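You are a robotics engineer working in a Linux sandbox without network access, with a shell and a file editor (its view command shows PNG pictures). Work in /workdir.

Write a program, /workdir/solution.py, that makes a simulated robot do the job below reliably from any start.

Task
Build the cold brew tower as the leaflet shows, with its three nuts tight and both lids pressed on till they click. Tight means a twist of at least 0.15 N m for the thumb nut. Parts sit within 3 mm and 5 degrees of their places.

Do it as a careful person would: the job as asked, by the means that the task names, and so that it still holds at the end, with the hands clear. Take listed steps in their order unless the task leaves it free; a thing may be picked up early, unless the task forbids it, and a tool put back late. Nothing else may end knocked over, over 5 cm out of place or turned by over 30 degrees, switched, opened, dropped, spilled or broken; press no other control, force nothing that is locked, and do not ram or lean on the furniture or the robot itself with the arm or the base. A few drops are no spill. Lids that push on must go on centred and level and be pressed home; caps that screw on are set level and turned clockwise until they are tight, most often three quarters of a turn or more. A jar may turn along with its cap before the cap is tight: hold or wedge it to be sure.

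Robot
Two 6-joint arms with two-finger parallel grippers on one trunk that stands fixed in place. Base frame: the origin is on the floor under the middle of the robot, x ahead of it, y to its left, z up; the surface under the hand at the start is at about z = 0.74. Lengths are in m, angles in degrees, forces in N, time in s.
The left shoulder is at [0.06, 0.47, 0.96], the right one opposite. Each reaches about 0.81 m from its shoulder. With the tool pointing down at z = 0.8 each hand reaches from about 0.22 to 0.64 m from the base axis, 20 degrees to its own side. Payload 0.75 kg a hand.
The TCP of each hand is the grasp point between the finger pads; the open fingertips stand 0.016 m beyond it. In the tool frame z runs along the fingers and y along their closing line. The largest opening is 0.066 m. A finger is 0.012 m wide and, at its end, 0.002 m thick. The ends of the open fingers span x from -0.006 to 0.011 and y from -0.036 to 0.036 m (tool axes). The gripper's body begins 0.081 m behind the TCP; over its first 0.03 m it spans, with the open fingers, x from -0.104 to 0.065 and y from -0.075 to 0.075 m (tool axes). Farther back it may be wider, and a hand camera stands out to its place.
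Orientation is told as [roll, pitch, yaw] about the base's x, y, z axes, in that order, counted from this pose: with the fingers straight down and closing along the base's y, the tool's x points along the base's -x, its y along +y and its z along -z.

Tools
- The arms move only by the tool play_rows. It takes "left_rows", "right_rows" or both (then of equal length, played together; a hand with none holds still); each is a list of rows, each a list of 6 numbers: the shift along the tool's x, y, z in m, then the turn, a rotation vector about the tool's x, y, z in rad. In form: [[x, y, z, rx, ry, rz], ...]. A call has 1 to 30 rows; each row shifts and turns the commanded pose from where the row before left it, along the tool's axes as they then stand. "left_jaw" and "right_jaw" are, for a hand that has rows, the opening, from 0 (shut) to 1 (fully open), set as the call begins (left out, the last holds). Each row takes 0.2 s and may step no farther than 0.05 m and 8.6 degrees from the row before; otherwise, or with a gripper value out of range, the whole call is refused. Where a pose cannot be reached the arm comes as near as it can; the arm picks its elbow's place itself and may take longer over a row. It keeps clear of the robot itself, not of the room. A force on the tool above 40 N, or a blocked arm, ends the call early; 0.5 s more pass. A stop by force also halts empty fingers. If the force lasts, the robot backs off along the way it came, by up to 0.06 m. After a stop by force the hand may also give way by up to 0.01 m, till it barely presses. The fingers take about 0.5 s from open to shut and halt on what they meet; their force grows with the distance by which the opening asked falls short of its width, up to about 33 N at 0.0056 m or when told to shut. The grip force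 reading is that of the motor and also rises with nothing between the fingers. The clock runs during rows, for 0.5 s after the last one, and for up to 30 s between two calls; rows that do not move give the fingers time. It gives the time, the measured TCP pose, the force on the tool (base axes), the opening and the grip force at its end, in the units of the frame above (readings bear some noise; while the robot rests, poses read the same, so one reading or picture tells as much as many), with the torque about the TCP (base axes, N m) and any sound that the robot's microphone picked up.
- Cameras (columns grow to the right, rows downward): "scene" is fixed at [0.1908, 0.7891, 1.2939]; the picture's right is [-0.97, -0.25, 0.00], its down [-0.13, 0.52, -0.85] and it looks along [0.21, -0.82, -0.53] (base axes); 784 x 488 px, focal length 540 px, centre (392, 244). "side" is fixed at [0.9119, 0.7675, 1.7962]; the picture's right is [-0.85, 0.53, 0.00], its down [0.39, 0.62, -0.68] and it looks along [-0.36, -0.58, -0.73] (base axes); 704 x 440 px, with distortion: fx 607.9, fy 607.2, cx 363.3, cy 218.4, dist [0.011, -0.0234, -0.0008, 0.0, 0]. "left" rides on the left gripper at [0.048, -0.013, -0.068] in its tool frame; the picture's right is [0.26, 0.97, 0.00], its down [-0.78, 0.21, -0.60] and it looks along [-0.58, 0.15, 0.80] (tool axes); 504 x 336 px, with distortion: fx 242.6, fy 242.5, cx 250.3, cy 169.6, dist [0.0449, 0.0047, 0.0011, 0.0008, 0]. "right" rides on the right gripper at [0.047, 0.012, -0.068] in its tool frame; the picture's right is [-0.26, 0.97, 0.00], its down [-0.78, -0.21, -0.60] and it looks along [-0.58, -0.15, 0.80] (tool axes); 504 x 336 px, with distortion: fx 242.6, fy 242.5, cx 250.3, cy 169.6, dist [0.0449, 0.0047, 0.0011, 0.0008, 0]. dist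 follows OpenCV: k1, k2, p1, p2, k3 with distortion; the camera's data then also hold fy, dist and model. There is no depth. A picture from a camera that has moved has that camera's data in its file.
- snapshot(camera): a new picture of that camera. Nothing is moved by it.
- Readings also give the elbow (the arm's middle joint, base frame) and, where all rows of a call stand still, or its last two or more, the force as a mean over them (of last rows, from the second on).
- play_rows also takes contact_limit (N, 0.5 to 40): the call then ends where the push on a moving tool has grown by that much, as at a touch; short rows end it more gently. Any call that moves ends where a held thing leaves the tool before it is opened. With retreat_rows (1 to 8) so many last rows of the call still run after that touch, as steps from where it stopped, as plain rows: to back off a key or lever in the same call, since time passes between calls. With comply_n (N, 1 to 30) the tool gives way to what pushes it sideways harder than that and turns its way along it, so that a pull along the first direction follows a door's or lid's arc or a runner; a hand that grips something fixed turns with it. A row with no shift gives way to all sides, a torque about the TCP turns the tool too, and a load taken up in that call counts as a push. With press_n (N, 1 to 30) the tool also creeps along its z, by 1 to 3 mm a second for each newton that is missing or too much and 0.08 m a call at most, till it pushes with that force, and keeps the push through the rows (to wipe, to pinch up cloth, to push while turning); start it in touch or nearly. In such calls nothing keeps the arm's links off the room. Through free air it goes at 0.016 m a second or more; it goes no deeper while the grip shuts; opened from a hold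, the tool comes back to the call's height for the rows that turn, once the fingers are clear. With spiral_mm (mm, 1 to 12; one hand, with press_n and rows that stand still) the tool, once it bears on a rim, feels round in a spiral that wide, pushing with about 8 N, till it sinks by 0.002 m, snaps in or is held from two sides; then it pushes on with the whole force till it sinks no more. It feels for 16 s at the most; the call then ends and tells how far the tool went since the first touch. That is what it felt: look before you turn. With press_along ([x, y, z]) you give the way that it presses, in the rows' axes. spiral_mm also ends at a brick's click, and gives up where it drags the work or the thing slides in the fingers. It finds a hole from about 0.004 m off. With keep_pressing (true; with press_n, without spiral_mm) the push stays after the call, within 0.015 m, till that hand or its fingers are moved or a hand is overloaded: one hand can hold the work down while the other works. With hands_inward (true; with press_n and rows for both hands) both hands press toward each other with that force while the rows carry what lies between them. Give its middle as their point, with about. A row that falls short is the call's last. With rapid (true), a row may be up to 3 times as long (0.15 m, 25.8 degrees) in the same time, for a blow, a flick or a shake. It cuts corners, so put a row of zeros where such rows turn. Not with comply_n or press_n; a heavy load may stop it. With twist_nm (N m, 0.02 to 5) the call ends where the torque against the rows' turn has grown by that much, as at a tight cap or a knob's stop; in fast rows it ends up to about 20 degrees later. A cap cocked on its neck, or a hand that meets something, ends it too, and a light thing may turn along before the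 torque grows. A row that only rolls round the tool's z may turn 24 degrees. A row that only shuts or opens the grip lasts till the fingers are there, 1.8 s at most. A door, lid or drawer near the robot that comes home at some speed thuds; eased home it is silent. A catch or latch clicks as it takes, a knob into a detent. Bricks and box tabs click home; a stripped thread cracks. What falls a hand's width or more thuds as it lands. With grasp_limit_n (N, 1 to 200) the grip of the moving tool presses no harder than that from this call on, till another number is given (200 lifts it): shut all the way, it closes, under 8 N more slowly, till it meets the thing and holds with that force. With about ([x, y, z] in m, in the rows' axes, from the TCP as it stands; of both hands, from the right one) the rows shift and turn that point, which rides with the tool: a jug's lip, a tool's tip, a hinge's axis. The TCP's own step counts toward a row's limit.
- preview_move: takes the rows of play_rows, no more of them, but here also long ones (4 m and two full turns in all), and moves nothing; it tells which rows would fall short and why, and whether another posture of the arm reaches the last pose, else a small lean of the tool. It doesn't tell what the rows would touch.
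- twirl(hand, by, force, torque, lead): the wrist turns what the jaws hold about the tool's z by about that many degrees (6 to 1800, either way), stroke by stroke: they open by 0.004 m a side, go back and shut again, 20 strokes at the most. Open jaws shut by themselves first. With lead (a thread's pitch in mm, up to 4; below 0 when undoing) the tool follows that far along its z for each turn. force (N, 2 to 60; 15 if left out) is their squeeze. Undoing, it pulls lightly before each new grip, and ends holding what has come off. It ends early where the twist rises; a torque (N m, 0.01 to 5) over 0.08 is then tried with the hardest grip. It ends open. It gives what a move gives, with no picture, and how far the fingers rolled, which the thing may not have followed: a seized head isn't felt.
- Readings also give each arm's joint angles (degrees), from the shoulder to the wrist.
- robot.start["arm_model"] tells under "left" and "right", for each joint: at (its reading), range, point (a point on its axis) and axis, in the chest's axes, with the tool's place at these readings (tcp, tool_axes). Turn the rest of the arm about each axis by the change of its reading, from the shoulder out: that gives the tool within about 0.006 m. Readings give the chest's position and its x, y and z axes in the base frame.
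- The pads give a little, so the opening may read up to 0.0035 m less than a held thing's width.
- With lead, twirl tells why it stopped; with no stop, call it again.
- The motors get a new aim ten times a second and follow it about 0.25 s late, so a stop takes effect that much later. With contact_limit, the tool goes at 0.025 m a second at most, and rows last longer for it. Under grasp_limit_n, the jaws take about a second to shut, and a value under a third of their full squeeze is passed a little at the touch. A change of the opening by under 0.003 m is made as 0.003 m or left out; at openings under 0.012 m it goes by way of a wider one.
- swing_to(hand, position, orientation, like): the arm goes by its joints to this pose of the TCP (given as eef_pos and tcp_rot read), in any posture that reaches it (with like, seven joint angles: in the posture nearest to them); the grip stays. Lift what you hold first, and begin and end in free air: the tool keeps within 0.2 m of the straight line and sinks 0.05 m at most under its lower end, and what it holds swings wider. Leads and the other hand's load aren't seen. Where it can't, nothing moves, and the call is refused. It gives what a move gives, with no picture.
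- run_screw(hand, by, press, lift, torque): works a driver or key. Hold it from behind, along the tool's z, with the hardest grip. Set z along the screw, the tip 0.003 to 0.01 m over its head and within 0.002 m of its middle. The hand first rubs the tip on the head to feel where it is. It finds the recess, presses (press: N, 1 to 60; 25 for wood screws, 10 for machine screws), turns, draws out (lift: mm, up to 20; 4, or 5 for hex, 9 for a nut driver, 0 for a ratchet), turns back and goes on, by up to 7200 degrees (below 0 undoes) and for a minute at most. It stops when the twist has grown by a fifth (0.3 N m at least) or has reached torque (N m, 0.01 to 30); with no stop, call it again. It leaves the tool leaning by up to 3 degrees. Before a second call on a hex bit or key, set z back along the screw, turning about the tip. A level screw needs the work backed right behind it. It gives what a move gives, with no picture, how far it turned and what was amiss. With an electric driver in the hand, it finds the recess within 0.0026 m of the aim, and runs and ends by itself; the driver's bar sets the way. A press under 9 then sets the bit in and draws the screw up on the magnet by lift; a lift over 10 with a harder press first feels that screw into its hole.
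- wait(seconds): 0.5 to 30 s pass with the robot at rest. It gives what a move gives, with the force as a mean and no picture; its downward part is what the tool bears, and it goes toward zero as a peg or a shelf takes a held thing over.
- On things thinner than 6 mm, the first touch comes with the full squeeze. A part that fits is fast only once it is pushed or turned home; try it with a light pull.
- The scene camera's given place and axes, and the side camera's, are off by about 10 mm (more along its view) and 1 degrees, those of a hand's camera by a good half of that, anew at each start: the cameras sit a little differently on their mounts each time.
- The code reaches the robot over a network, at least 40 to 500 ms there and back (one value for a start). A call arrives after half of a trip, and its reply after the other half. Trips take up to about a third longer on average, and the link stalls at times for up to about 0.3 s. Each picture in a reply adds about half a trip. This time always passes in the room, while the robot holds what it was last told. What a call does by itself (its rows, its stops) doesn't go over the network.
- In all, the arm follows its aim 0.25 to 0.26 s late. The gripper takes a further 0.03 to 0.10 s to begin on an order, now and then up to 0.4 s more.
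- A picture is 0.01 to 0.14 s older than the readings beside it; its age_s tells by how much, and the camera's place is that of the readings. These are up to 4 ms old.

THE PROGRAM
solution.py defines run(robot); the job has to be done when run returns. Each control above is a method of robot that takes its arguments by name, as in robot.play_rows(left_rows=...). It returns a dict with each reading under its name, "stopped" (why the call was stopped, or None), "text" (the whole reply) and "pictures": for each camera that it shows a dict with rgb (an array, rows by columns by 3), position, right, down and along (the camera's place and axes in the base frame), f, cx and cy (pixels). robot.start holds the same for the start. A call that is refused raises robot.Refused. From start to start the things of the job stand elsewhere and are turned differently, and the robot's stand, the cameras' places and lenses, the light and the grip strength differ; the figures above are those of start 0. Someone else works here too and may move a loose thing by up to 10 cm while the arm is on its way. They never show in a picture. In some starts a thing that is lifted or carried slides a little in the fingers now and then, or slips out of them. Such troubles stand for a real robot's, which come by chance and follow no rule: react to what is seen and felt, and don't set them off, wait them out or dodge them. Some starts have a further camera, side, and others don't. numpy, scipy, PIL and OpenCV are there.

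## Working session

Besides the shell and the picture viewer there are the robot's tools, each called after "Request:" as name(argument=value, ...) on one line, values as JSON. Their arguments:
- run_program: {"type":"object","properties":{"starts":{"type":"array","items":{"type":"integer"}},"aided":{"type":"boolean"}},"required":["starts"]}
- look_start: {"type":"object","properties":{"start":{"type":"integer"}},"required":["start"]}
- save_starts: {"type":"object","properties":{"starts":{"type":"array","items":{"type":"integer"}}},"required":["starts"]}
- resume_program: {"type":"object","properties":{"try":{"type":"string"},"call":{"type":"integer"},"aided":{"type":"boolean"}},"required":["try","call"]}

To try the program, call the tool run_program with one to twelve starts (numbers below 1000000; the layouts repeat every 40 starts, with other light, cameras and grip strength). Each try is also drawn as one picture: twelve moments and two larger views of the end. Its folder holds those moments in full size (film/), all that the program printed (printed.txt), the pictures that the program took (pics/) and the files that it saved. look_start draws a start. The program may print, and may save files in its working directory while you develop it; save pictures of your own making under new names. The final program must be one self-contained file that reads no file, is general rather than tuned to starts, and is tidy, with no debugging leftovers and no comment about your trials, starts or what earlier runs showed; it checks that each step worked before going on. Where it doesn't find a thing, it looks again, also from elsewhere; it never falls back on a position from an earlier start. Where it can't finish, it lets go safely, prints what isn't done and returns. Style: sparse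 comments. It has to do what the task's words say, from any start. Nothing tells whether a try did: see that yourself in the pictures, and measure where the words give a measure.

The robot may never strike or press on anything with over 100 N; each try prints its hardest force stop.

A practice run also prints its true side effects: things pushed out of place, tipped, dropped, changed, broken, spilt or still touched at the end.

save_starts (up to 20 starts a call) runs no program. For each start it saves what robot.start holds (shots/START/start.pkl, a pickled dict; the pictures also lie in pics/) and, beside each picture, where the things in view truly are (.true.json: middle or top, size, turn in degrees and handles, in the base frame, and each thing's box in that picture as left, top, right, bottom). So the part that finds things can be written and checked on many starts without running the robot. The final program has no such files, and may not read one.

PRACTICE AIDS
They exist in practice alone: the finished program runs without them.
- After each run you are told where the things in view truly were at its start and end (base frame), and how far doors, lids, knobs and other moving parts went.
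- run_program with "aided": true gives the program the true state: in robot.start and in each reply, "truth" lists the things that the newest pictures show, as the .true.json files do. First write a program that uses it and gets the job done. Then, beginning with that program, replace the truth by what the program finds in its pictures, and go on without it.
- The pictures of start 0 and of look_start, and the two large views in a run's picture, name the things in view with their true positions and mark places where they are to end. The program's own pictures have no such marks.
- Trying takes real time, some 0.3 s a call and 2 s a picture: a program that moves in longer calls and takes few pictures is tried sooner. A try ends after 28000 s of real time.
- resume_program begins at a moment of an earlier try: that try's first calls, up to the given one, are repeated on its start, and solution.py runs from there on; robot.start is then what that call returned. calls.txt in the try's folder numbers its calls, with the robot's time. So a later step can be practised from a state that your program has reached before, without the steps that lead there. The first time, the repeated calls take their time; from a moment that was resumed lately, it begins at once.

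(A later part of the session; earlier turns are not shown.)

```bash
cd /workdir; cat src/a_kin.py src/b_space.py
```

```text
"""Builds the cold brew tower with two arms, guided by the hand cameras."""
import collections
import functools
import itertools

import cv2
import numpy as np
from scipy import ndimage, sparse
from scipy.spatial import ConvexHull, cKDTree
from scipy.spatial.transform import Rotation

MM = 0.001
DEG = np.pi / 180
UP = np.array([0.0, 0.0, 1.0])
TABLE, TRAY = 0.74, 0.745


class Trouble(Exception):
    pass


class Halted(Trouble):
    pass


# ---------------------------------------------------------------- kinematics

SHOULDER = {"left": np.array([0.06, 0.47, 0.96]), "right": np.array([0.06, -0.47, 0.96])}
SENSE = {"left": np.array([-1, 1, 1, -1, 1, -1.0]), "right": np.ones(6)}
UPPER_ARM, FOREARM, HAND = np.array([0.05955, 0.0, 0.3]), 0.3, 0.19974
LOWEST = np.radians([-110, -60, 22, -160, -80, -162])
HIGHEST = np.radians([110, 66, 160, 160, 119, 162])
DOWN = np.diag([-1.0, 1.0, -1.0])


def norm(v):
    return np.linalg.norm(v, axis=-1)


def unit(v):
    return v / norm(v)[..., None]


def turn(axis, angle):
    c, s = np.cos(angle), np.sin(angle)
    i, j = (axis + 1) % 3, (axis + 2) % 3
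    m = np.zeros(np.shape(angle) + (3, 3))
    m[..., axis, axis] = 1
    m[..., i, i], m[..., j, j], m[..., j, i], m[..., i, j] = c, c, s, -s
    return m


def from_rotvec(v):
    return Rotation.from_rotvec(v).as_matrix()


def to_rotvec(m):
    return Rotation.from_matrix(m).as_rotvec()


def frame(rotation=None, position=(0, 0, 0)):
    rotation = np.eye(3) if rotation is None else rotation
    t = np.zeros(np.broadcast_shapes(rotation.shape[:-2], np.shape(position)[:-1]) + (4, 4))
    t[..., :3, :3], t[..., :3, 3], t[..., 3, 3] = rotation, position, 1
    return t


def inverse(t):
    return np.linalg.inv(t)


def carry(t, points):
    return np.asarray(points) @ np.swapaxes(t[..., :3, :3], -1, -2) + (
        t[..., None, :3, 3] if t.ndim > 2 else t[:3, 3])


def shifted(t, shift):
    return frame(t[..., :3, :3], t[..., :3, 3] + shift)


def heading(angle):
    return np.array([np.cos(angle), np.sin(angle), 0.0])


def bearing(v):
    return np.arctan2(v[1], v[0])


def wrap(angle, period=2 * np.pi):
    return (angle + period / 2) % period - period / 2


def aim(azimuth, tilt, roll=0.0):
    """Tool axes with the fingers leaning by tilt from straight down towards azimuth."""
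    return turn(2, azimuth) @ turn(1, -tilt) @ DOWN @ turn(2, roll)


def links(hand, q):
    """The tool's pose, a point on each joint's axis, and the axes."""
    q = np.asarray(q)
    waist = turn(2, q[..., 0])
    upper = waist @ turn(1, q[..., 1])
    fore = upper @ turn(1, q[..., 2])
    rolled = fore @ turn(2, q[..., 3])
    tool = rolled @ turn(1, q[..., 4]) @ turn(2, q[..., 5])
    elbow = SHOULDER[hand] + upper @ UPPER_ARM
    wrist = elbow + FOREARM * fore[..., 2]
    shoulder = SHOULDER[hand] + 0 * elbow
    points = np.stack([shoulder, shoulder, elbow, wrist, wrist, wrist], -2)
    axes = np.stack([waist[..., 2], waist[..., 1], waist[..., 1], fore[..., 2], rolled[..., 1], tool[..., 2]], -2)
    return frame(tool, wrist + HAND * tool[..., 2]), points, axes


def forward(hand, q):
    return links(hand, q)[0]


def jacobian(hand, q, point=None):
    pose, points, axes = links(hand, q)
    point = pose[:3, 3] if point is None else point
    return np.hstack([np.cross(axes, point - points), axes]).T


def joints(hand, pose, like=None):
    """Elbow-up joint angles for a pose, the wrist as near to like as it gets; None out of reach."""
    r = pose[:3, :3]
    w = pose[:3, 3] - HAND * r[:, 2] - SHOULDER[hand]
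    d, upper = norm(w), norm(UPPER_ARM)
    if not 0.1 < d < upper + FOREARM:
        return None
    slope = np.arctan2(np.hypot(w[0], w[1]), w[2])
    q0 = bearing(w)
    q1 = slope - np.arccos((upper**2 + d * d - FOREARM**2) / (2 * upper * d)) - np.arctan2(UPPER_ARM[0], UPPER_ARM[2])
    q2 = slope + np.arccos((FOREARM**2 + d * d - upper**2) / (2 * FOREARM * d)) - q1
    m = (turn(2, q0) @ turn(1, q1 + q2)).T @ r
    near = 0.0 if like is None else like[3]
    q3 = near + wrap(np.arctan2(m[1, 2], m[0, 2]) - near, np.pi)
    m = turn(2, q3).T @ m
    q4 = np.arctan2(m[0, 2], m[2, 2])
    m = turn(1, q4).T @ m
    q5 = np.arctan2(m[1, 0], m[0, 0])
    return np.array([q0, q1, q2, q3, q4, q5 if like is None else like[5] + wrap(q5 - like[5])])


def gravity_torque(hand, q):
    pose, points, axes = links(hand, q)
    elbow, wrist, along = points[..., 2, :], points[..., 3, :], pose[..., :3, 2]
    masses = [(0.8, (SHOULDER[hand] + elbow) / 2, 2), (0.7, 0.39 * elbow + 0.61 * wrist, 3),
              (0.75, wrist + 0.084 * along, 5)]
    return sum(-9.81 * mass * np.cross(axes, centre[..., None, :] - points)[..., 2] * (np.arange(6) < count)
               for mass, centre, count in masses)


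def blend(start, end, count):
    """Poses evenly spaced from start (left out) to end."""
    t = np.arange(1, count + 1)[:, None] / count
    spin = to_rotvec(end[:3, :3] @ start[:3, :3].T)
    return frame(from_rotvec(t * spin) @ start[:3, :3], start[:3, 3] + t * (end[:3, 3] - start[:3, 3]))


def twisted(pose, twist):
    """A pose shifted and turned in its own axes."""
    return pose @ frame(from_rotvec(twist[3:]), twist[:3])


def apart(a, b):
    """Distance and angle between two poses."""
    return norm(a[..., :3, 3] - b[..., :3, 3]), norm(to_rotvec(a[..., :3, :3] @ np.swapaxes(b[..., :3, :3], -1, -2)))


def trace(hand, poses, like=None):
    """Joint angles through a row of poses; None if one is out of reach."""
    path = []
    for pose in poses:
        like = joints(hand, pose, like)
        if like is None:
            return None
        path.append(like)


def leeway(path):
    """The least angle between a path and the ends of the joints' travel."""
    return min((path - LOWEST).min(), (HIGHEST - path).min())


# ---------------------------------------------------------------- clearance

# Cross-sections (z, x from, x to, y from, y to) in mm, in the axes of the right tool.
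FINGER = [(16, -2, 8.5, 0, 2), (0, -8, 13, 0, 10), (-20, -17, 20, 1, 19), (-40, -25, 27, 2, 25),
          (-55, -30, 29, 3, 28), (-81, -21, 20, 3, 28)]
PALM = [[(-79, -26, 24, -75, 75), (-100, -30, 27, -75, 75), (-109, -30, 20, -75, 75)],
        [(-106, -40, 14, -20, 20), (-145, -43, 24, -27, 27), (-228, -30, 30, -32, 32)],
        [(-68, 55, 59, 4, 24), (-79, 44, 66, 4, 24), (-91, 48, 54, 4, 24)],
        [(-79, 20, 50, 8, 20), (-88, 20, 50, 8, 20)],
        [(-98, -110, -104, -23, 23), (-116, -121, -56, -23, 23), (-123, -123, -56, -23, 23), (-139, -92, -78, -23, 23)],
        [(-113, -70, -38, -16, 16), (-134, -70, -38, -16, 16)]]
FULLY_OPEN = 0.066
LINK_RADIUS = 0.04


def pieces(hand, width):
    half = width / MM / 2
    fingers = [[(z, x0, x1, side * (half + y0), side * (half + y1)) for z, x0, x1, y0, y1 in FINGER] for side in (1, -1)]
    mirror = np.array([1, 1, 1, 1, 1] if hand == "right" else [1, 1, 1, -1, -1])
    return [np.array(piece) * mirror * MM for piece in fingers + PALM]


def spaced(a, b, step):
    return np.linspace(a, b, int(np.ceil(np.max(np.abs(np.subtract(b, a))) / step)) + 1)


def skin(sections, step):
    points = []
    levels = np.vstack([spaced(a, b, step)[1:] for a, b in zip(sections, sections[1:])])
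    for i, (z, x0, x1, y0, y1) in enumerate([sections[0], *levels]):
        x, y = np.meshgrid(spaced(x0, x1, step), spaced(y0, y1, step))
        outside = np.ones(x.shape, bool)
        outside[1:-1, 1:-1] = i in (0, len(levels))
        points.append(np.column_stack([x[outside], y[outside], np.full(outside.sum(), z)]))
    return np.vstack(points)


@functools.lru_cache(None)
def hand_points(hand, width_mm, fine):
    steps = [0.005, 0.005, 0.009, 0.014, 0.008, 0.01, 0.009, 0.01] if fine else [0.02] * 8
    return np.vstack([skin(piece, step) for piece, step in zip(pieces(hand, width_mm * MM), steps)])


@functools.lru_cache(None)
def hand_planes(hand, width_mm):
    return [ConvexHull(skin(piece, 1.0)).equations for piece in pieces(hand, width_mm * MM)]


def gap_to_rings(points, rings):
    """Distance from points to upright rings, each (x, y, inner radius, outer radius, low, high)."""
    if not len(rings):
        return np.ones(points.shape[:-1])
    x, y, z = np.moveaxis(points.astype(np.float32), -1, 0)[..., None]
    cx, cy, inner, outer, low, high = np.asarray(rings, np.float32).T
    r = np.sqrt((x - cx) ** 2 + (y - cy) ** 2)
    return np.maximum(np.maximum(r - outer, inner - r), np.maximum(z - high, low - z)).min(-1)


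def gap_to_segment(points, a, b):
    t = np.clip((points - a) @ (b - a) / ((b - a) @ (b - a)), 0, 1)
    return norm(points - a - t[..., None] * (b - a))


class Space:
    """What one arm has to keep clear of, as things stand now."""

    def __init__(self, arm, rings, leaflet, width=None, load=True, other=True):
        self.hand, self.leaflet = arm.hand, leaflet
        self.rings = np.array([[*SHOULDER[h][:2], 0, 0.085, 0, 0.99] for h in SHOULDER] + list(rings))
        self.points = {fine: arm.points(fine, width, load) for fine in (True, False)}
        poses = np.array([arm.partner.pose, *arm.partner.ahead])
        self.other = other and cKDTree(carry(poses, arm.partner.points(True)).reshape(-1, 3))
        self.other_links = links(arm.partner.hand, arm.partner.q)[1][[0, 2, 3]]

    def gap(self, points):
        x, y, z = np.moveaxis(points, -1, 0)
        centre, normal = self.leaflet
        behind = np.maximum((centre - points) @ normal, np.maximum(z - 1.01, np.abs(y - centre[1]) - 0.24))
        gap = np.minimum(np.minimum(z - TABLE + 0.006, behind), np.maximum(x - 0.19, z - 0.84))
        near = norm(self.rings[:, :2] - points.reshape(-1, 3)[:, :2].mean(0)) < self.rings[:, 3] + 0.33
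        gap = np.minimum(gap, gap_to_rings(points, self.rings[near]))
        for a, b in zip(self.other_links, self.other_links[1:]):
            gap = np.minimum(gap, gap_to_segment(points, a, b) - LINK_RADIUS)
        if self.other:
            gap = np.minimum(gap, self.other.query(points, distance_upper_bound=0.08)[0])
        return gap

    def clearance(self, q, fine=True):
        tool, (shoulder, _, elbow, wrist, _, _), _ = links(self.hand, q)
        points = carry(tool, self.points[fine])
        forearm = self.gap(np.linspace(elbow, wrist, 10)).min() - LINK_RADIUS
        own = gap_to_segment(points, shoulder, elbow).min() - LINK_RADIUS
        return min(self.gap(points).min(), forearm, own)

    def free(self, a, b, margin):
        """Whether the joints can go straight from a to b."""
        lever = np.array([0.75, 0.75, 0.55, 0.2, 0.22, 0.12]) @ np.abs(b - a)
        t = 0.0
        while t < 1:
            q = a + t * (b - a)
            gap = self.clearance(q, False) - 0.012
            if gap < margin:
                gap = self.clearance(q)
            if gap < margin:
                return False
            t += max(min(gap, 0.06) - margin / 2, 0.008) / max(lever, 1e-6)
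        return True

    def route(self, start, goal, patience=600):
        """Corners of a free path for the joints, both ends included."""
        ends = min(self.clearance(start), self.clearance(goal))
        margin = min(0.022, 0.8 * ends) if ends > 0 else ends - MM
        if self.free(start, goal, margin):
            return [start, goal]
        trees = [[[start]], [[goal]]]
        for tree, height in itertools.product(trees, (0.04, 0.1, 0.18, 0.27)):
            root = tree[0][0]
            for back in (0.0, 0.4, 1.0):
                pose = forward(self.hand, root)
                q = joints(self.hand, shifted(pose, height * (UP - back * heading(root[0]))), root)
                if q is not None and leeway(q) > 0 and self.free(root, q, margin):
                    tree.append([root, q])
                    break
        pairs = sorted(itertools.product(*trees), key=lambda pair: len(pair[0]) + len(pair[1]))
        for out, back in pairs[1:]:
            if self.free(out[-1], back[-1], margin):
                return out + back[::-1]
        return self.wander(trees, margin, patience)

    def wander(self, trees, margin, patience):
        rng = np.random.default_rng(0)
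        for step in range(patience):
            mine, theirs = trees[step % 2], trees[1 - step % 2]
            wish = rng.uniform(LOWEST, HIGHEST) * [0.7, 0.7, 0.9, 0.6, 1, 0.7]
            branch = min(mine, key=lambda b: norm(b[-1] - wish))
            q = branch[-1] + (wish - branch[-1]) * min(1, rng.uniform(0.15, 1) / norm(wish - branch[-1]))
            if leeway(q) < 0 or not self.free(branch[-1], q, margin):
                continue
            mine.append(branch + [q])
            meeting = min(theirs, key=lambda b: norm(b[-1] - q))
            if self.free(q, meeting[-1], margin):
                path = (mine[-1] + meeting[::-1])[::-1 if step % 2 else 1]
                short = path[:1]
                while len(path) > 1:
                    path = path[next(i for i in range(len(path) - 1, 0, -1)
                                     if i == 1 or self.free(path[0], path[i], margin)):]
                    short.append(path[0])
                return short
        raise Trouble(f"no free way for the {self.hand} arm")
```

```bash
cd /workdir; cat src/g_find.py src/h_bench.py; cat dev/kv.py dev/lib.py
```

```text
# ---------------------------------------------------------------- finding parts

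# Rims to look for, as radius and height above the table; a painted circle on the part; and its hue. Lengths in mm.
MARKS = {"base": ([(75, 20)], (42, 20), (0.14, -0.48)),
         "shelf": ([(67.9, 23), (16.9, 23)], (35, 8), (0.14, -0.48)),
         "sleeve": ([(8.8, 100), (4.7, 100)], (7, 95), (0.24, -0.36)),
         "nut": ([(12.4, 17), (10.3, 20)], (5, 18), (0.22, -0.95)),
         "coaster": ([(29.2, 17), (26.4, 17)], (15, 10), (0.23, -0.3)),
         "brown lid": ([(25.8, 20), (7.8, 20)], (17, 16), (0.35, -0.4)),
         "pale lid": ([(29.8, 20), (3.2, 20)], (17, 16), (0.07, -0.33)),
         "needle": ([(8, 92), (11, 29)], (4, 89), (0.78, 0)),
         "filter": ([(18.5, 7), (6.3, 63)], (12, 4), (-0.03, 0.05)),
         "beaker": ([(24.2, 63), (25.1, 43), (25.1, 33), (25.1, 23)], (25, 30), (-0.1, -0.04)),
         "cup": ([(22.4, 67), (22.9, 57), (22.5, 23)], (23, 53), (0.13, -0.2)),
         "tank": ([(28, 76), (29, 57), (29, 52), (28, 20)], (29, 56), (-0.22, 0.12))}
ON_TABLE = np.array([3 * MM, 3 * MM, 2.5 * MM, 0, 0, 0])
CELL = 1.5 * MM


def circle(radius, count):
    return np.array([radius * heading(k * 2 * np.pi / count) for k in range(count)])


def white_of(views):
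    pixels = np.vstack([view.rgb[::4, ::4].reshape(-1, 3) for view in views]).astype(float)
    return np.median(pixels[pixels.sum(1) >= np.percentile(pixels.sum(1), 88)], 0)


def colours_at(points, views, things, own=None):
    """Per view and point: brightness and hue (red and blue against green), all as logarithms; nan where hidden."""
    logs = np.array([np.log((view.sample(view.rgb, view.project(points)) + 1.0) / view.arm.white) for view in views])
    logs[~np.array([in_sight(view, points, things, own) for view in views])] = np.nan
    return np.dstack([logs[..., 1], logs[..., ::2] - logs[..., 1:2]])


def unexplained(view, things):
    """The part of a picture that shows neither a hand nor a known thing."""
    pixels = np.dstack(np.meshgrid(*(np.arange(2, size, 4) for size in view.rgb.shape[1::-1])))
    rays = np.pad(view.straightened(pixels), ((0, 0), (0, 1)), constant_values=1)
    mask = np.uint8(~behind_hands(view, carry(view.pose, 0.3 * rays))).reshape(pixels.shape[:2])
    for thing in things:
        for x, y, _, radius, low, high in thing.shape.rings:
            corners = view.project(carry(thing.seen_in(view), np.vstack([circle(radius, 12) + [x, y, z] for z in (low, high)])))
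            if np.ptp(corners, axis=0).max() < 400:
                cv2.fillConvexPoly(mask, cv2.convexHull(np.int32(corners / 4)), 0)
    return cv2.resize(cv2.erode(mask, np.ones((3, 3)), borderValue=0), view.rgb.shape[1::-1]).astype(np.float32)


def level_edges(masks, grid):
    """The edges that the views agree on in a level plane, as complex numbers with twice their direction."""
    total, weights = 0, 3
    for view, mask in masks.items():
        pixels, rays = view.project(grid), view.eye - grid
        weight = view.sample(mask, pixels) * (np.maximum(rays[..., 2], 0) / norm(rays) ** 2) ** 2
        image = view.sample(view.tones, pixels)
        edge = ((cv2.Sobel(image, -1, 1, 0, scale=1 / 8) + 1j * cv2.Sobel(image, -1, 0, 1, scale=1 / 8)) ** 2).sum(2)
        contrast = np.sqrt(np.abs(edge)) + 1e-6
        total, weights = total + weight * edge / (contrast * (contrast + 8)), weights + weight
    return total / weights


def roundness(edges, radius, width):
    steps = np.arange(-int(radius / CELL) - 4, int(radius / CELL) + 5)
    offset = np.add.outer(1j * steps, steps) * CELL
    weight = np.exp(-0.5 * ((np.abs(offset) - radius) / width) ** 2)
    kernel = weight * np.exp(2j * np.angle(offset)) / weight.sum()
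    return cv2.filter2D(edges.real, -1, kernel.real) + cv2.filter2D(edges.imag, -1, kernel.imag)


def nearest_views(thing, views, count=6):
    outside = carry(thing.pose, thing.shape.skin[::3])
    worth = [in_sight(view, outside, []).mean() / norm(view.eye - thing.place) for view in views]
    return [views[i] for i in np.argsort(worth)[::-1][:count] if worth[i] > 0]


def turn_onto_posts(thing, views):
    """Turns the base or a shelf so that its rods or small holes lie where its face is most unlike itself."""
    face = (thing.shape.rings[thing.shape.rings[:, 3] > 0.05, 5].max() + 0.3 * MM) * UP
    colours = colours_at(carry(thing.seat, circle(0.055, 180) + face), views, [])
    unlike = np.minimum(norm(colours - np.nanmedian(colours.reshape(-1, 3), 0)), 0.6).reshape(-1, 60)
    profile = ndimage.gaussian_filter1d(np.nansum(unlike, 0) / (np.isfinite(unlike).sum(0) + 1), 1, mode="wrap")
    thing.seat = thing.seat @ frame(turn(2, 2 * DEG * profile.argmax()))


def likeness(thing, views, things, spread=ON_TABLE):
    """Fits a thing to the views; tells how well its edges and hue agree with them: about 1 if they do."""
    views = nearest_views(thing, views)
    if not views:
        return 0.0
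    share, count = fit(thing, views, things, spread)
    _, (radius, z), hue = MARKS[thing.name]
    colours = colours_at(carry(thing.pose, circle(radius * MM, 16) + z * MM * UP), views, [thing, *things], thing)
    if np.isnan(colours).all() or count < 25:
        return 0.0
    seen = np.nanmedian(colours.reshape(-1, 3), 0)[1:]
    hue = np.multiply(hue, np.clip(seen @ hue / np.dot(hue, hue), 1, 4 if thing.name in ("cup", "tank") else 1))
    off = norm(seen - hue) / (0.15 + 0.2 * norm(hue))
    return share / (0.42 if thing.shape.glass else 0.72) / (1 + off**2 / 2)


def overlap(one, two):
    return norm(one.place[:2] - two.place[:2]) < one.shape.radius + two.shape.radius - 6 * MM


def find(names, views, known, low, high):
    """Those of the named parts that the views show between two corners on the table, besides the known ones."""
    grid = np.dstack(np.meshgrid(*(np.arange(a, b, CELL) for a, b in zip(low, high)), [TABLE]))
    found = []
    for glass in (False, True):
        wanted = [name for name in names if SHAPES[name].glass == glass]
        masks = {view: unexplained(view, known + found) for view in views if wanted}
        edges_at = functools.cache(lambda z: level_edges(masks, grid + z * MM * UP))
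        guesses = []
        for name in dict.fromkeys(wanted):
            score = sum(roundness(edges_at(z), radius * MM, (1.6 if glass else 1.05) * MM) for radius, z in MARKS[name][0])
            peaks = np.argwhere(score == ndimage.maximum_filter(score, 15))
            for row, column in peaks[np.argsort(-score[tuple(peaks.T)])][:wanted.count(name) + (6 if glass else 4)]:
                thing = Thing(name, frame(None, grid[row, column] + {"base": 0, "shelf": 15}.get(name, 3) * MM * UP))
                if name in ("base", "shelf") and nearest_views(thing, views):
                    turn_onto_posts(thing, nearest_views(thing, views))
                spread = ON_TABLE + [0, 0, 0, 0, 0, 3 * DEG * (name in ("base", "shelf"))]
                guesses.append((likeness(thing, views, known + found, spread), thing))
        for score, thing in sorted(guesses, key=lambda guess: -guess[0]):
            if score > 0.55 and thing.name in wanted and not any(overlap(thing, other) for other in known + found):
                wanted.remove(thing.name)
                found.append(thing)
    return found


# ---------------------------------------------------------------- the bench

PARKED = {"left": np.radians([12, -22, 105, 0, 85, 0]), "right": np.radians([-12, -22, 105, 0, 85, 0])}
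LEAFLET_AHEAD = np.array([0.79, -0.08, 0.87]), unit(np.array([0.87, 0, -0.5]))
KIT = collections.Counter(list(SHAPES) + 5 * ["sleeve"] + ["shelf", "nut", "nut"])
UNSEEN = [(0.48, -0.02, 0, 0.27, 0, 0.985), (0.7, 0, 0, 0.75, 0, 0.85)]


class Bench:
    """The arms, what is known of the things before them, and ways of looking."""

    def __init__(self, robot):
        self.arms = self.left, self.right = [Arm(robot, hand) for hand in SHOULDER]
        self.left.partner, self.right.partner = self.right, self.left
        self.leaflet, self.unseen = LEAFLET_AHEAD, UNSEEN
        self.things, self.built = [], []
        self.rng = np.random.default_rng(0)

    def space(self, arm, without=(), **options):
        rings = [ring for thing in self.things if not thing.holder and thing not in without for ring in thing.rings()]
        return Space(arm, self.unseen + rings, self.leaflet, **options)

    def travel(self, arm, q, speed=0.18):
        for corner in self.space(arm).route(arm.q, q)[1:]:
            arm.go(corner, speed)

    def park(self, arm):
        if np.abs(arm.q - PARKED[arm.hand]).max() > 3 * DEG:
            self.travel(arm, PARKED[arm.hand])

    def wake(self):
        for arm in self.arms:
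            arm.swing(arm.q - [0, max(0.02, (1.06 - arm.pose[2, 3]) / 0.45), 0, 0, 0, 0])
        for arm in self.arms:
            self.park(arm)

    def calibrate(self):
        views = []
        for attempt in range(3):
            for arm in self.arms:
                for q in telling_poses(arm, self.space(arm), self.leaflet[0], 7 if attempt else 12, self.rng):
                    self.travel(arm, q)
                    views.append(arm.look())
                self.park(arm)
            try:
                self.leaflet = calibrate(self.arms, views, self.leaflet)
                break
            except Trouble:
                if attempt == 2:
                    raise
        for arm in self.arms:
            own = [view for view in views if view.arm is arm]
            arm.white, arm.fingers = white_of(own), finger_offset(own)

    def survey(self, spots, count, earlier=()):
        """Pictures, from as many sides as may be, of places on the table."""
        known = [thing for thing in self.things if not thing.astray and thing.shape.height > 0.08]

        def gain(view):
            rays = view.eye - spots
            return np.minimum(in_sight(view, spots, known) * np.maximum(rays[:, 2], 0) ** 0.5 / norm(rays) ** 2.5 / 12, 1)

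        pool = []
        for arm in self.arms:
            space = self.space(arm, other=False)
            for spot, (swing, slant, distance) in zip(self.rng.choice(spots, 30 * count), self.rng.uniform(
                    [-45, 5, 0.2], [45, 55, 0.45], (30 * count, 3))):
                azimuth = bearing(spot - SHOULDER[arm.hand]) + swing * DEG
                q = joints(arm.hand, sighting(arm, spot, azimuth, slant * DEG, distance, low=5 * DEG))
                if q is not None and leeway(q) > 4 * DEG and q[4] > 12 * DEG and space.clearance(q, False) > 0.03:
                    pool.append((arm, q, gain(arm.glimpse(q))))
        covered, chosen, views = sum(map(gain, earlier), np.zeros(len(spots))), [], list(earlier)
        while pool and len(chosen) < count:
            arm, q, more = pool.pop(int(np.argmin([np.exp(-covered - more).sum() for _, _, more in pool])))
            covered += more
            chosen.append((arm, q))
            pool = [entry for entry in pool if entry[0] is not arm or np.abs(entry[1] - q).max() > 12 * DEG]
        for arm in self.arms:
            tour = [q for owner, q in chosen if owner is arm]
            if tour:
                self.park(arm.partner)
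            while tour:
                self.travel(arm, tour.pop(int(np.argmin([np.abs(q - arm.q).max() for q in tour]))))
                views.append(arm.look())
        return views

    def take_stock(self, centre, reach, count, earlier=()):
        """Looks over the table round a point, for parts that have left their places and for those that are missing."""
        spots = np.array(list(itertools.product(np.arange(0.25, 0.8, 0.04), np.arange(-0.74, 0.66, 0.04), (0.76, 0.82))))
        beside = np.abs(spots[:, 1] - self.leaflet[0][1]) > 0.2
        spots = spots[(((spots - self.leaflet[0]) @ self.leaflet[1] < 0) | beside) & (norm(spots[:, :2] - centre[:2]) < reach)]
        views = self.survey(spots, count, earlier)
        doubtful = [thing for thing in self.things if thing.astray]
        sure = [thing for thing in self.things if not thing.astray]
        doubtful += [thing for thing in sure if thing not in self.built and norm(thing.place[:2] - centre[:2]) < reach
                     and likeness(Thing(thing.name, thing.seat), views, set(sure) - {thing}) < 0.5]
        sure = [thing for thing in sure if thing not in doubtful]
        wanted = list((KIT - collections.Counter(thing.name for thing in sure)).elements())
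        found = find(wanted, views, sure, spots.min(0)[:2] - 0.04, spots.max(0)[:2] + 0.04)
        say('stock', reach, 'doubt', [t.name for t in doubtful], 'wanted', wanted if sure else '', 'found', [(t.name, (t.place * 1000).round().tolist()) for t in found] if sure else len(found))  #D
        keep('stock', views[len(earlier):], found or self.things[:1], self); dump_stock(self, views, spots)  #D
        for new in found:
            old = min((thing for thing in doubtful if thing.name == new.name),
                      key=lambda thing: norm(thing.place - new.place), default=None)
            if old:
                doubtful.remove(old)
                old.seat, old.astray = new.seat, False
            else:
                self.things.append(new)
        return views

    def search(self, thing):
        """Finds a part that isn't where it was: first near that place, then all over the table."""
        thing.astray, views = True, []
        for reach, count in ((0.16, 7), (0.25, 8), (2.0, 16)):
            views = self.take_stock(thing.place, reach, count, views)
            if not thing.astray:
                return
        raise Trouble(f"the {thing.name} is nowhere to be seen")

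    def missing(self):
        return KIT - collections.Counter(thing.name for thing in self.things)

    def prepare(self):
        """Finds the arms' errors, the parts and the bare mat."""
        views = []
        for count in (18, 10, 10, 10):
            if self.missing():
                views = self.take_stock(self.leaflet[0], 2.0, count, views)
                self.built = [thing for thing in self.things if thing.name == "base"]
                self.unseen = UNSEEN[len(self.built):]
        if not self.built:
            raise Trouble("the base is nowhere to be seen")
        self.unseen = []
        self.map_mat(views)

    def map_mat(self, views):
        """For points on the table: how far the bare mat reaches round them."""
        base = self.built[0]
        grid = np.dstack(np.meshgrid(np.arange(0.18, 0.7, 0.005), np.arange(-0.4, 0.35, 0.005), [base.place[2]]))
        points = grid.reshape(-1, 3)
        colours = np.ma.median(np.ma.masked_invalid(colours_at(points, views, self.things)), 0)
        distance = norm(points - base.place)
        mat = np.ma.median(colours[(distance > 0.08) & (distance < 0.1)], 0)
        unlike = (norm(np.ma.filled((colours - mat) * [0.25, 1, 1], 0)) > 0.15) & (distance > 0.08)
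        unlike = ndimage.binary_opening(unlike.reshape(grid.shape[:2]), np.ones((3, 3)))
        self.mat = points, ndimage.distance_transform_edt(np.pad(~unlike, 1))[1:-1, 1:-1].ravel() * 0.005

    def room_at(self, points, without):
        """How far points on the table are from all that stands about."""
        rings = [ring for thing in self.things if thing not in without and not thing.holder for ring in thing.rings()]
        return gap_to_rings(points, np.array(rings) * [1, 1, 0, 1, 0, 1] - [0, 0, 1, 0, 0, 0])

    def free_spots(self, radius, without):
        points, bare = self.mat
        points = points[bare > radius]
        return points[self.room_at(points, without) > radius]
# kv.py RUN [start] idx...   : shows KEEP entries with overlays
from lib import *
class KV(View):
    def __init__(s, b, hand, png, pose, tools, widths):
        arm = dict(zip(SHOULDER, b.arms))[hand]; p = arm.lens
        s.arm, s.rgb = arm, cv2.imdecode(png, 1)
        s.focal = np.array([p["f"], p.get("fy", p["f"])]); s.centre = np.array([p["cx"], p["cy"]]); s.bend = np.asarray(p.get("dist", np.zeros(5)), float)
        s.pose, s.eye, s.tools, s.widths = pose, pose[:3, 3], tools, widths
def rd(n, s=None): return glob.glob(f'/workdir/runs/{int(n):03d}_start{"*" if s is None else s}')[0]
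def anyb(d):
    c = sorted(glob.glob(d + '/cp_*.pkl')) + glob.glob(d + '/last.pkl') + [f'/workdir/dev/b{d.split("start")[-1]}.pkl']
    return pickle.load(open(c[0], 'rb'))
def entry(b, e):
    line, tag, vs, ts, os_ = e[:5]; arms = dict(zip(SHOULDER, b.arms))
    def mk(name, seat, holder, shape=None):
        t = Thing(name, seat, shape); t.holder = holder and arms[holder]; return t
    return [KV(b, *v) for v in vs], [mk(*t) for t in ts], [mk(*t) for t in os_]
if __name__ == '__main__':
    a = sys.argv[1].split(':'); d = rd(*a); b = anyb(d); K = pickle.load(open(d + '/keep.pkl', 'rb'))
    if len(sys.argv) == 2:
        print(' | '.join(f'{i} {e[1]} {e[3][0][0]} L{e[0]}' for i, e in enumerate(K))); sys.exit()
    opts = dict(x.split('=') for x in sys.argv[2:] if '=' in x); ims = []; labs = []
    for x in sys.argv[2:]:
        if '=' in x: continue
        i, *j = x.split('.'); V, T, O = entry(b, K[int(i)])
        for k, v in enumerate(V):
            if j and str(k) not in j[0]: continue
            ims.append(upright(v) if 'full' in opts else overlay(v, [] if 'bare' in opts else T, T[0], size=int(opts.get('size', 300)), zoom=float(opts['zoom']) if 'zoom' in opts else None, others=T + O))
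            labs.append(f'{i}.{k} {K[int(i)][1]} {v.arm.hand[0]}')
    mont(ims, int(opts.get('cols', min(len(ims), 2 if 'full' in opts else 4))), '/workdir/pics/m.png', labs)
import glob,sys,types,pickle,json,time
_m=sys.modules.setdefault('sol',types.ModuleType('sol'))
for _f in sorted(glob.glob('/workdir/src/*.py'))+['/workdir/dev/harness.py']: exec(compile(open(_f).read(),_f,'exec'),_m.__dict__)
globals().update({k:v for k,v in _m.__dict__.items() if not k.startswith('__')})
sol=_m;_m._register()
sys.path.insert(0,'/workdir/dev')
from mont import mont,gam
def rundir(n): return glob.glob(f'/workdir/runs/{int(n):03d}_*')[0]
def ld(n,name): return pickle.load(open(f'{rundir(n)}/{name}.pkl','rb'))
def upright(v,g=.7): return gam(np.ascontiguousarray(v.rgb[::-1,::-1,::-1]),g)
def ld(n,name,s=None): return pickle.load(open(glob.glob(f'/workdir/runs/{int(n):03d}_start{"*" if s is None else s}')[0]+f'/{name}.pkl','rb'))
def overlay(v,things,around=None,size=320,zoom=None,others=None,g=1):
    c=around if around is not None else things[0];T=c.seen_in(v);px=v.project(carry(T,c.shape.skin));px=np.clip(px,0,[503,335]);lo,hi=px.min(0),px.max(0)
    S=max(hi-lo)*1.15+10 if zoom is None else zoom;k=size/S;o=(lo+hi)/2-S/2
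    im=cv2.warpAffine(np.clip(v.tones,0,255).astype(np.uint8)[...,::-1],np.array([[k,0,-o[0]*k],[0,k,-o[1]*k]]),(size,size),flags=cv2.INTER_CUBIC)
    for t,col in zip(things,itertools.cycle([(0,255,0),(255,0,255),(0,255,255)])):
        P,_=outline(t,v,others or things)
        for p in (v.project(carry(t.seen_in(v),P))-o)*k: cv2.circle(im,(int(p[0]*8),int(p[1]*8)),6,col,-1,cv2.LINE_AA,3)
    return np.ascontiguousarray(im[::-1,::-1])
```

```bash
cd /workdir; wc -l runs/021_start*/say.txt; grep -n "turn\|screw\|TROUBLE\|=====" runs/021_start4/say.txt | cut -c1-170 | awk '/===== nut/{f=1} f' | head -150
```

```text
    75 runs/021_start0/say.txt
   376 runs/021_start10/say.txt
   524 runs/021_start12/say.txt
    83 runs/021_start2/say.txt
   707 runs/021_start4/say.txt
    75 runs/021_start6/say.txt
   192 runs/021_start8/say.txt
    76 runs/021_start9/say.txt
  2108 total
353:[1003 1849] ===== nut
437:[1215 2186] screw right 4 70 85 hold 1.05
440:[1231 2218] turn 75 h 230.3 0.43 tz 0.077 10 24.4 [ 9.7 11.5  0.9] 
441:[1232 2221] turn 150 h 230.3 0.43 tz 0.065 10 24.4 [5.  4.8 6.5] 
442:[1238 2233] turn 225 h 232.7 0.71 tz 0.092 10 24.5 [ 4.6  4.2 -0.4] 
443:[1239 2236] turn 300 h 232.7 0.71 tz 0.096 10 24.5 [2.2 2.9 7.7] 
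444:[1246 2249] turn 375 h 232.5 0.82 tz 0.042 10 23.9 [ 5.8  7.  -1.2] 
445:[1247 2252] turn 450 h 232.5 0.82 tz 0.102 10 23.8 [-2.9 -3.6  0.9] 
446:[1254 2265] turn 525 h 232.2 0.79 tz 0.075 10 23.8 [5.6 7.2 0.7] 
447:[1255 2268] turn 600 h 232.2 0.79 tz 0.114 10 23.8 [-5.5 -8.5 -6.2] 
448:[1262 2282] turn 675 h 231.9 0.84 tz 0.085 10 23.9 [5.1 4.9 1. ] 
449:[1263 2285] turn 750 h 231.9 0.84 tz 0.023 10 23.9 [-4.6 -5.4  0.9] 
450:[1270 2298] turn 825 h 231.3 0.83 tz 0.09 10 24.1 [ 9.1 11.   1.8] 
451:[1271 2301] turn 900 h 231.3 0.83 tz 0.065 10 24.1 [-5.7 -7.   0.5] 
452:[1278 2314] turn 975 h 230.9 0.83 tz 0.09 10 24.4 [ 2.7  5.6 -0.8] 
453:[1279 2317] turn 1050 h 230.9 0.83 tz 0.058 10 24.4 [-5.7 -6.3  0.5] 
454:[1286 2330] turn 1125 h 230.5 0.8 tz 0.045 10 24.5 [ 5.5  5.4 -1.1] 
455:[1287 2333] turn 1200 h 230.5 0.8 tz 0.099 10 24.5 [ 0.1 -2.3 -0.1] 
456:[1294 2346] turn 1275 h 230.1 0.83 tz 0.062 10 23.9 [8.1 9.6 3.8] 
457:[1295 2349] turn 1350 h 230.1 0.83 tz 0.057 10 23.9 [-0.7 -1.2  1.9] 
458:[1302 2362] turn 1425 h 229.9 0.87 tz 0.096 10 23.9 [ 6.3  7.4 -2.7] 
459:[1303 2365] turn 1500 h 229.9 0.87 tz 0.047 10 23.9 [-2.9 -3.9  0.3] 
460:[1310 2378] turn 1575 h 229.3 0.83 tz 0.069 10 24.2 [ 2.7  4.2 -0.8] 
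461:[1311 2381] turn 1650 h 229.3 0.83 tz 0.062 10 24.1 [2.8 3.4 4.1] 
462:[1318 2394] turn 1725 h 228.7 0.83 tz 0.108 10 24.4 [ 8.7 11.   1.9] 
463:[1319 2397] turn 1800 h 228.7 0.83 tz 0.032 10 24.4 [-5.4 -7.7  0.6] 
464:[1326 2410] turn 1875 h 228.3 0.86 tz 0.05 10 24.5 [4.1 4.2 0.9] 
465:[1327 2413] turn 1950 h 228.3 0.86 tz 0.04 10 24.5 [-3.9 -6.8 -0.2] 
466:[1334 2426] turn 2025 h 228.1 0.83 tz 0.063 10 23.9 [6.1 8.3 0.1] 
467:[1335 2429] turn 2100 h 228.1 0.83 tz 0.038 10 23.8 [-5.4 -8.3  0.4] 
468:[1342 2442] turn 2175 h 227.7 0.84 tz 0.154 10 24.4 [ 4.7  3.8 -0.4] 
469:[1343 2445] turn 2250 h 227.7 0.84 tz 0.113 10 23.4 [-6.4 -7.  -0.6] 
470:[1350 2458] turn 2325 h 227.6 0.81 tz 0.127 10 23.9 [ 4.8  5.9 -0.1] 
471:[1351 2462] turn 2400 h 227.6 0.81 tz 0.155 10 24.4 [-4.3 -2.5  0.4] 
472:[1358 2475] turn 2475 h 227.4 0.85 tz 0.057 10 23.9 [ 3.3  5.  -0.3] 
473:[1359 2478] turn 2550 h 227.4 0.85 tz 0.06 10 23.4 [3.2 6.3 7.7] 
474:[1364 2487] TROUBLE Trouble("the nut doesn't get tight")
478:[1379 2525] screw right 4 80 95 hold 1.06
481:[1395 2556] turn 85 h 227.7 0.87 tz 0.088 10 24.2 [7.7 9.  3.2] 
482:[1396 2559] turn 170 h 227.7 0.87 tz 0.092 10 23.7 [-1.  -0.1  0. ] 
483:[1403 2574] turn 255 h 227.5 0.82 tz 0.119 10 24.4 [ 4.7  6.2 -0.2] 
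484:[1404 2577] turn 340 h 227.5 0.82 tz 0.072 10 23.0 [-2.9 -0.5  0.9] 
485:[1409 2590] turn 425 h 227.5 0.84 tz 0.097 10 24.5 [ 8.6 10.7  0.9] 
486:[1410 2594] turn 510 h 227.5 0.84 tz 0.132 10 22.0 [-1.5 -0.4  0.8] 
487:[1417 2608] turn 595 h 227.6 0.79 tz 0.127 10 24.4 [ 2.1  2.9 -0.6] 
488:[1418 2612] turn 680 h 227.6 0.79 tz 0.122 10 23.9 [-5.1 -6.  -0.7] 
489:[1425 2626] turn 765 h 227.3 0.84 tz 0.133 10 24.5 [ 7.3 10.1  2.1] 
490:[1426 2629] turn 850 h 227.3 0.84 tz 0.163 10 23.9 [-7.  -6.1  0.8] 
491:[1433 2643] turn 935 h 227.4 0.82 tz 0.102 10 24.5 [1.2 0.6 0.4] 
492:[1434 2646] turn 1020 h 227.4 0.82 tz 0.133 10 24.4 [-5.6 -6.4 -1.1] 
493:[1441 2660] turn 1105 h 227.5 0.84 tz 0.109 10 24.5 [6.7 8.5 0.6] 
494:[1442 2664] turn 1190 h 227.5 0.84 tz 0.147 10 24.1 [-5.  -4.9  0.1] 
495:[1449 2678] turn 1275 h 227.6 0.84 tz 0.081 10 24.5 [ 2.8  1.6 -4.2] 
496:[1450 2681] turn 1360 h 227.6 0.84 tz 0.165 10 23.9 [-6.  -5.4  0.1] 
497:[1457 2695] turn 1445 h 227.6 0.88 tz 0.125 10 24.5 [-1.  -1.5 -5.5] 
498:[1458 2698] turn 1530 h 227.6 0.88 tz 0.143 10 24.2 [3.8 5.5 3.1] 
499:[1465 2712] turn 1615 h 227.6 0.84 tz 0.144 10 24.5 [ 8.1 10.1  2.1] 
500:[1466 2716] turn 1700 h 227.6 0.84 tz 0.024 10 23.5 [-3.9 -5.  -0.6] 
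501:[1473 2730] turn 1785 h 227.5 0.88 tz 0.065 10 24.5 [-3.4 -3.2 -7.1] 
502:[1474 2733] turn 1870 h 227.5 0.88 tz 0.118 10 23.8 [-4.6 -4.  -0.1] 
503:[1481 2747] turn 1955 h 227.3 0.86 tz 0.137 10 24.5 [5.5 7.5 0.8] 
504:[1482 2751] turn 2040 h 227.3 0.86 tz 0.134 10 23.8 [-6.  -7.2 -0.3] 
505:[1489 2765] turn 2125 h 227.5 0.84 tz 0.195 10 24.5 [7.1 8.8 2.8] 
506:[1496 2777] turn 2210 h 227.5 0.84 tz 0.207 15 24.2 [0.8 0.5 0.1] 
507:[1503 2788] turn 2295 h 227.5 0.82 tz 0.045 20 18.2 [3.6 3.9 2.7] 
509:[1504 2790] TROUBLE Halted('stopped in row 6 (right hand): the held thing left the tool; the commanded pose is now the measured one')
513:[1523 2835] screw right 12 65 65 hold 1.09
516:[1537 2863] turn 65 h 226.3 0.67 tz 0.205 10 23.9 [7.2 6.7 0.6] 
517:[1538 2865] turn 125 h 226.3 0.67 tz 0.251 10 23.9 [-2.1 -4.1 -0.3] 
518:[1544 2876] turn 190 h 226.9 0.84 tz 0.157 10 24.1 [6.  6.3 1.9] 
519:[1545 2879] turn 250 h 226.9 0.84 tz 0.169 10 23.9 [-3.8 -8.8  0.4] 
520:[1551 2890] turn 315 h 227.1 0.85 tz 0.163 10 23.9 [6.3 6.9 3.3] 
521:[1552 2893] turn 375 h 227.1 0.85 tz 0.213 10 23.9 [-4.2 -4.7  0.9] 
522:[1559 2905] turn 440 h 227.0 0.84 tz 0.179 10 23.9 [4.5 6.5 1.4] 
523:[1560 2908] turn 500 h 227.0 0.84 tz 0.203 10 23.9 [-6.1 -8.3  0.1] 
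524:[1567 2921] turn 565 h 227.2 0.87 tz 0.132 10 23.9 [ 5.6  6.3 -0.2] 
525:[1568 2924] turn 625 h 227.2 0.87 tz 0.16 10 23.9 [-5.5 -7.3 -0.2] 
526:[1575 2936] turn 690 h 227.1 0.86 tz 0.136 10 23.9 [7.6 8.8 2.7] 
527:[1576 2939] turn 750 h 227.1 0.86 tz 0.168 10 23.9 [-0.6 -0.1  4.1] 
528:[1583 2951] turn 815 h 227.0 0.83 tz 0.138 10 23.9 [5.9 7.4 1.4] 
529:[1584 2954] turn 875 h 227.0 0.83 tz 0.112 10 23.8 [-1.7 -1.7  0.6] 
530:[1591 2967] turn 940 h 227.0 0.88 tz 0.116 10 23.9 [ 1.3  0.5 -0.2] 
531:[1592 2970] turn 1000 h 227.0 0.88 tz 0.079 10 23.9 [-1.7 -1.7  2.4] 
532:[1599 2982] turn 1065 h 227.0 0.9 tz 0.153 10 23.9 [6.7 8.3 2.1] 
533:[1600 2985] turn 1125 h 227.0 0.9 tz 0.065 10 23.9 [-0.3 -0.8  1.6] 
534:[1607 2998] turn 1190 h 227.1 0.82 tz 0.115 10 23.9 [5.7 6.4 1.4] 
535:[1608 3001] turn 1250 h 227.1 0.82 tz 0.126 10 23.9 [-5.8 -7.2  0.3] 
536:[1615 3013] turn 1315 h 227.1 0.83 tz 0.101 10 23.9 [7.6 7.5 3. ] 
537:[1616 3015] turn 1375 h 227.1 0.83 tz 0.149 10 23.9 [-4.9 -7.8 -0.2] 
538:[1623 3028] turn 1440 h 227.2 0.85 tz 0.11 10 23.9 [ 2.5  3.  -0.1] 
539:[1624 3031] turn 1500 h 227.2 0.85 tz 0.114 10 23.9 [-3.7 -5.   0.7] 
540:[1631 3043] turn 1565 h 227.1 0.84 tz 0.039 10 23.9 [7.1 8.6 2.6] 
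541:[1632 3046] turn 1625 h 227.1 0.84 tz 0.078 10 23.9 [-5.5 -7.6 -0.3] 
542:[1639 3058] turn 1690 h 227.0 0.87 tz 0.171 10 23.9 [7.1 8.3 2.2] 
543:[1640 3060] turn 1750 h 227.0 0.87 tz 0.098 10 23.9 [-6.7 -9.1 -0.9] 
544:[1647 3073] turn 1815 h 227.3 0.85 tz 0.089 10 23.9 [5.1 6.8 1.7] 
545:[1648 3076] turn 1875 h 227.3 0.85 tz 0.051 10 23.9 [-6.1 -8.1  0.6] 
546:[1655 3089] turn 1940 h 226.9 0.89 tz 0.051 10 23.9 [4.3 5.6 0.8] 
547:[1656 3091] turn 2000 h 226.9 0.89 tz 0.082 10 24.1 [-0.8 -0.7 -0.2] 
548:[1663 3104] turn 2065 h 227.0 0.86 tz 0.054 10 23.9 [1.2 1.6 0. ] 
549:[1664 3107] turn 2125 h 227.0 0.86 tz 0.031 10 23.9 [-5.5 -7.7  0.6] 
550:[1671 3119] turn 2190 h 227.0 0.85 tz 0.1 10 23.9 [ 6.3  7.6 -0.9] 
551:[1672 3122] turn 2250 h 227.0 0.85 tz 0.073 10 24.1 [-7.  -7.9 -0.5] 
552:[1678 3133] turn 2315 h 227.1 0.86 tz 0.108 10 23.9 [6.2 7.9 2.7] 
553:[1679 3136] turn 2375 h 227.1 0.86 tz 0.04 10 23.9 [-7.7 -8.6 -1.5] 
554:[1685 3147] turn 2440 h 227.0 0.85 tz 0.071 10 23.9 [7.3 8.1 1.4] 
555:[1686 3150] turn 2500 h 227.0 0.85 tz 0.062 10 23.9 [-5.6 -7.6 -0.2] 
556:[1693 3162] turn 2565 h 227.0 0.86 tz 0.058 10 23.9 [ 0.7  2.  -2.4] 
557:[1694 3164] turn 2625 h 227.0 0.86 tz 0.114 10 24.1 [-6.  -7.3  0.6] 
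558:[1699 3173] TROUBLE Trouble("the nut doesn't get tight")
562:[1714 3215] screw right 12 70 75 hold 1.15
565:[1730 3245] turn 70 h 227.4 0.92 tz 0.065 10 23.9 [5.8 5.7 1.3] 
566:[1731 3248] turn 140 h 227.4 0.92 tz 0.166 10 24.4 [-5.4 -7.7 -0.2] 
567:[1738 3261] turn 210 h 227.2 0.78 tz 0.025 10 23.9 [ 4.7  5.1 -0.3] 
568:[1739 3264] turn 280 h 227.2 0.78 tz 0.162 10 24.4 [-6.5 -7.7  0.4] 
569:[1746 3276] turn 350 h 227.2 0.83 tz 0.138 15 23.9 [4.4 6.1 0.1] 
570:[1747 3279] turn 420 h 227.2 0.83 tz 0.221 15 23.7 [-6.9 -7.2 -0.3] 
571:[1754 3291] turn 490 h 227.2 0.86 tz 0.087 20 23.8 [5.4 7.5 4.2] 
572:[1755 3294] turn 560 h 227.2 0.86 tz 0.284 20 23.9 [-6.2 -7.7 -0.1] 
573:[1761 3305] turn 630 h 227.2 0.87 tz 0.123 25 23.8 [4.9 7.2 0.9] 
574:[1762 3308] turn 700 h 227.2 0.87 tz 0.268 25 23.7 [-5.9 -8.   0.8] 
575:[1769 3320] turn 770 h 227.2 0.86 tz 0.161 30 23.7 [7.3 8.4 3.2] 
576:[1775 3329] turn 840 h 227.2 0.86 tz 0.177 35 23.8 [7.1 7.5 3.4] 
577:[1782 3340] turn 910 h 227.5 0.86 tz 0.219 40 23.8 [6.6 8.6 2.9] 
578:[1789 3350] turn 980 h 227.5 0.86 tz 0.202 45 23.8 [5.8 6.3 2. ] 
579:[1796 3360] turn 1050 h 227.4 0.88 tz 0.244 50 23.9 [5.8 6.  1.4] 
580:[1803 3370] turn 1120 h 227.4 0.89 tz 0.23 55 23.9 [3.  3.7 1.5] 
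581:[1810 3380] turn 1190 h 227.4 0.88 tz 0.262 60 23.9 [7.8 7.3 2.9] 
582:[1817 3390] turn 1260 h 227.2 0.87 tz 0.193 65 23.2 [ 4.8  5.3 -1.1] 
583:[1824 3400] turn 1330 h 227.3 0.89 tz 0.265 70 23.4 [5.5 4.9 2. ] 
584:[1831 3410] turn 1400 h 227.1 0.88 tz 0.198 75 23.4 [4.8 5.7 0.5] 
585:[1838 3420] turn 1470 h 227.1 0.86 tz 0.225 80 23.4 [6.7 8.1 2.6] 
586:[1844 3430] turn 1540 h 227.2 0.86 tz 0.295 85 23.5 [4.6 5.3 2.8] 
587:[1851 3440] turn 1610 h 227.3 0.88 tz 0.268 90 23.7 [ 2.6  2.4 -2.3] 
588:[1857 3449] turn 1680 h 227.1 0.86 tz 0.368 95 23.7 [6.6 7.4 2.5] 
590:[1862 3456] ===== nut
652:[2038 3738] screw left 0 140 140 hold 1.19
655:[2053 3770] turn 95 h 231.8 0.89 tz 0.07 10 24.2 [ 1.  -3.8  2.6] 
656:[2054 3773] turn 185 h 231.8 0.89 tz 0.07 10 23.9 [  6.4 -12.8   1.4] 
657:[2055 3776] turn 275 h 231.8 0.89 tz 0.079 10 23.9 [ 0.7 -0.5  0.1] 
658:[2063 3794] turn 370 h 230.6 0.83 tz 0.109 10 23.8 [-2.5  3.5  2.7] 
659:[2064 3797] turn 460 h 230.6 0.83 tz 0.13 10 23.8 [ 2.8 -3.6  0.5] 
660:[2065 3801] turn 550 h 230.6 0.83 tz 0.05 10 23.8 [ 3.4 -5.4 -0.5] 
661:[2073 3818] turn 645 h 230.0 0.77 tz 0.101 10 23.8 [-7.9 10.2 -0.6] 
662:[2074 3821] turn 735 h 230.0 0.77 tz 0.139 10 23.8 [ 4.6 -5.5  3.8] 
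663:[2075 3825] turn 825 h 230.0 0.77 tz 0.09 10 23.8 [ 1.1 -1.1 -2. ] 
664:[2082 3841] turn 920 h 229.4 0.76 tz 0.111 10 23.9 [-3.   3.4  2.5] 
665:[2083 3844] turn 1010 h 229.4 0.76 tz 0.101 10 23.9 [ 1.7 -1.9  0.6] 
666:[2084 3848] turn 1100 h 229.4 0.76 tz 0.08 10 23.9 [ 5.8 -8.   2. ] 
667:[2092 3865] turn 1195 h 228.6 0.81 tz 0.109 10 23.9 [-7.9 10.2  0. ] 
```

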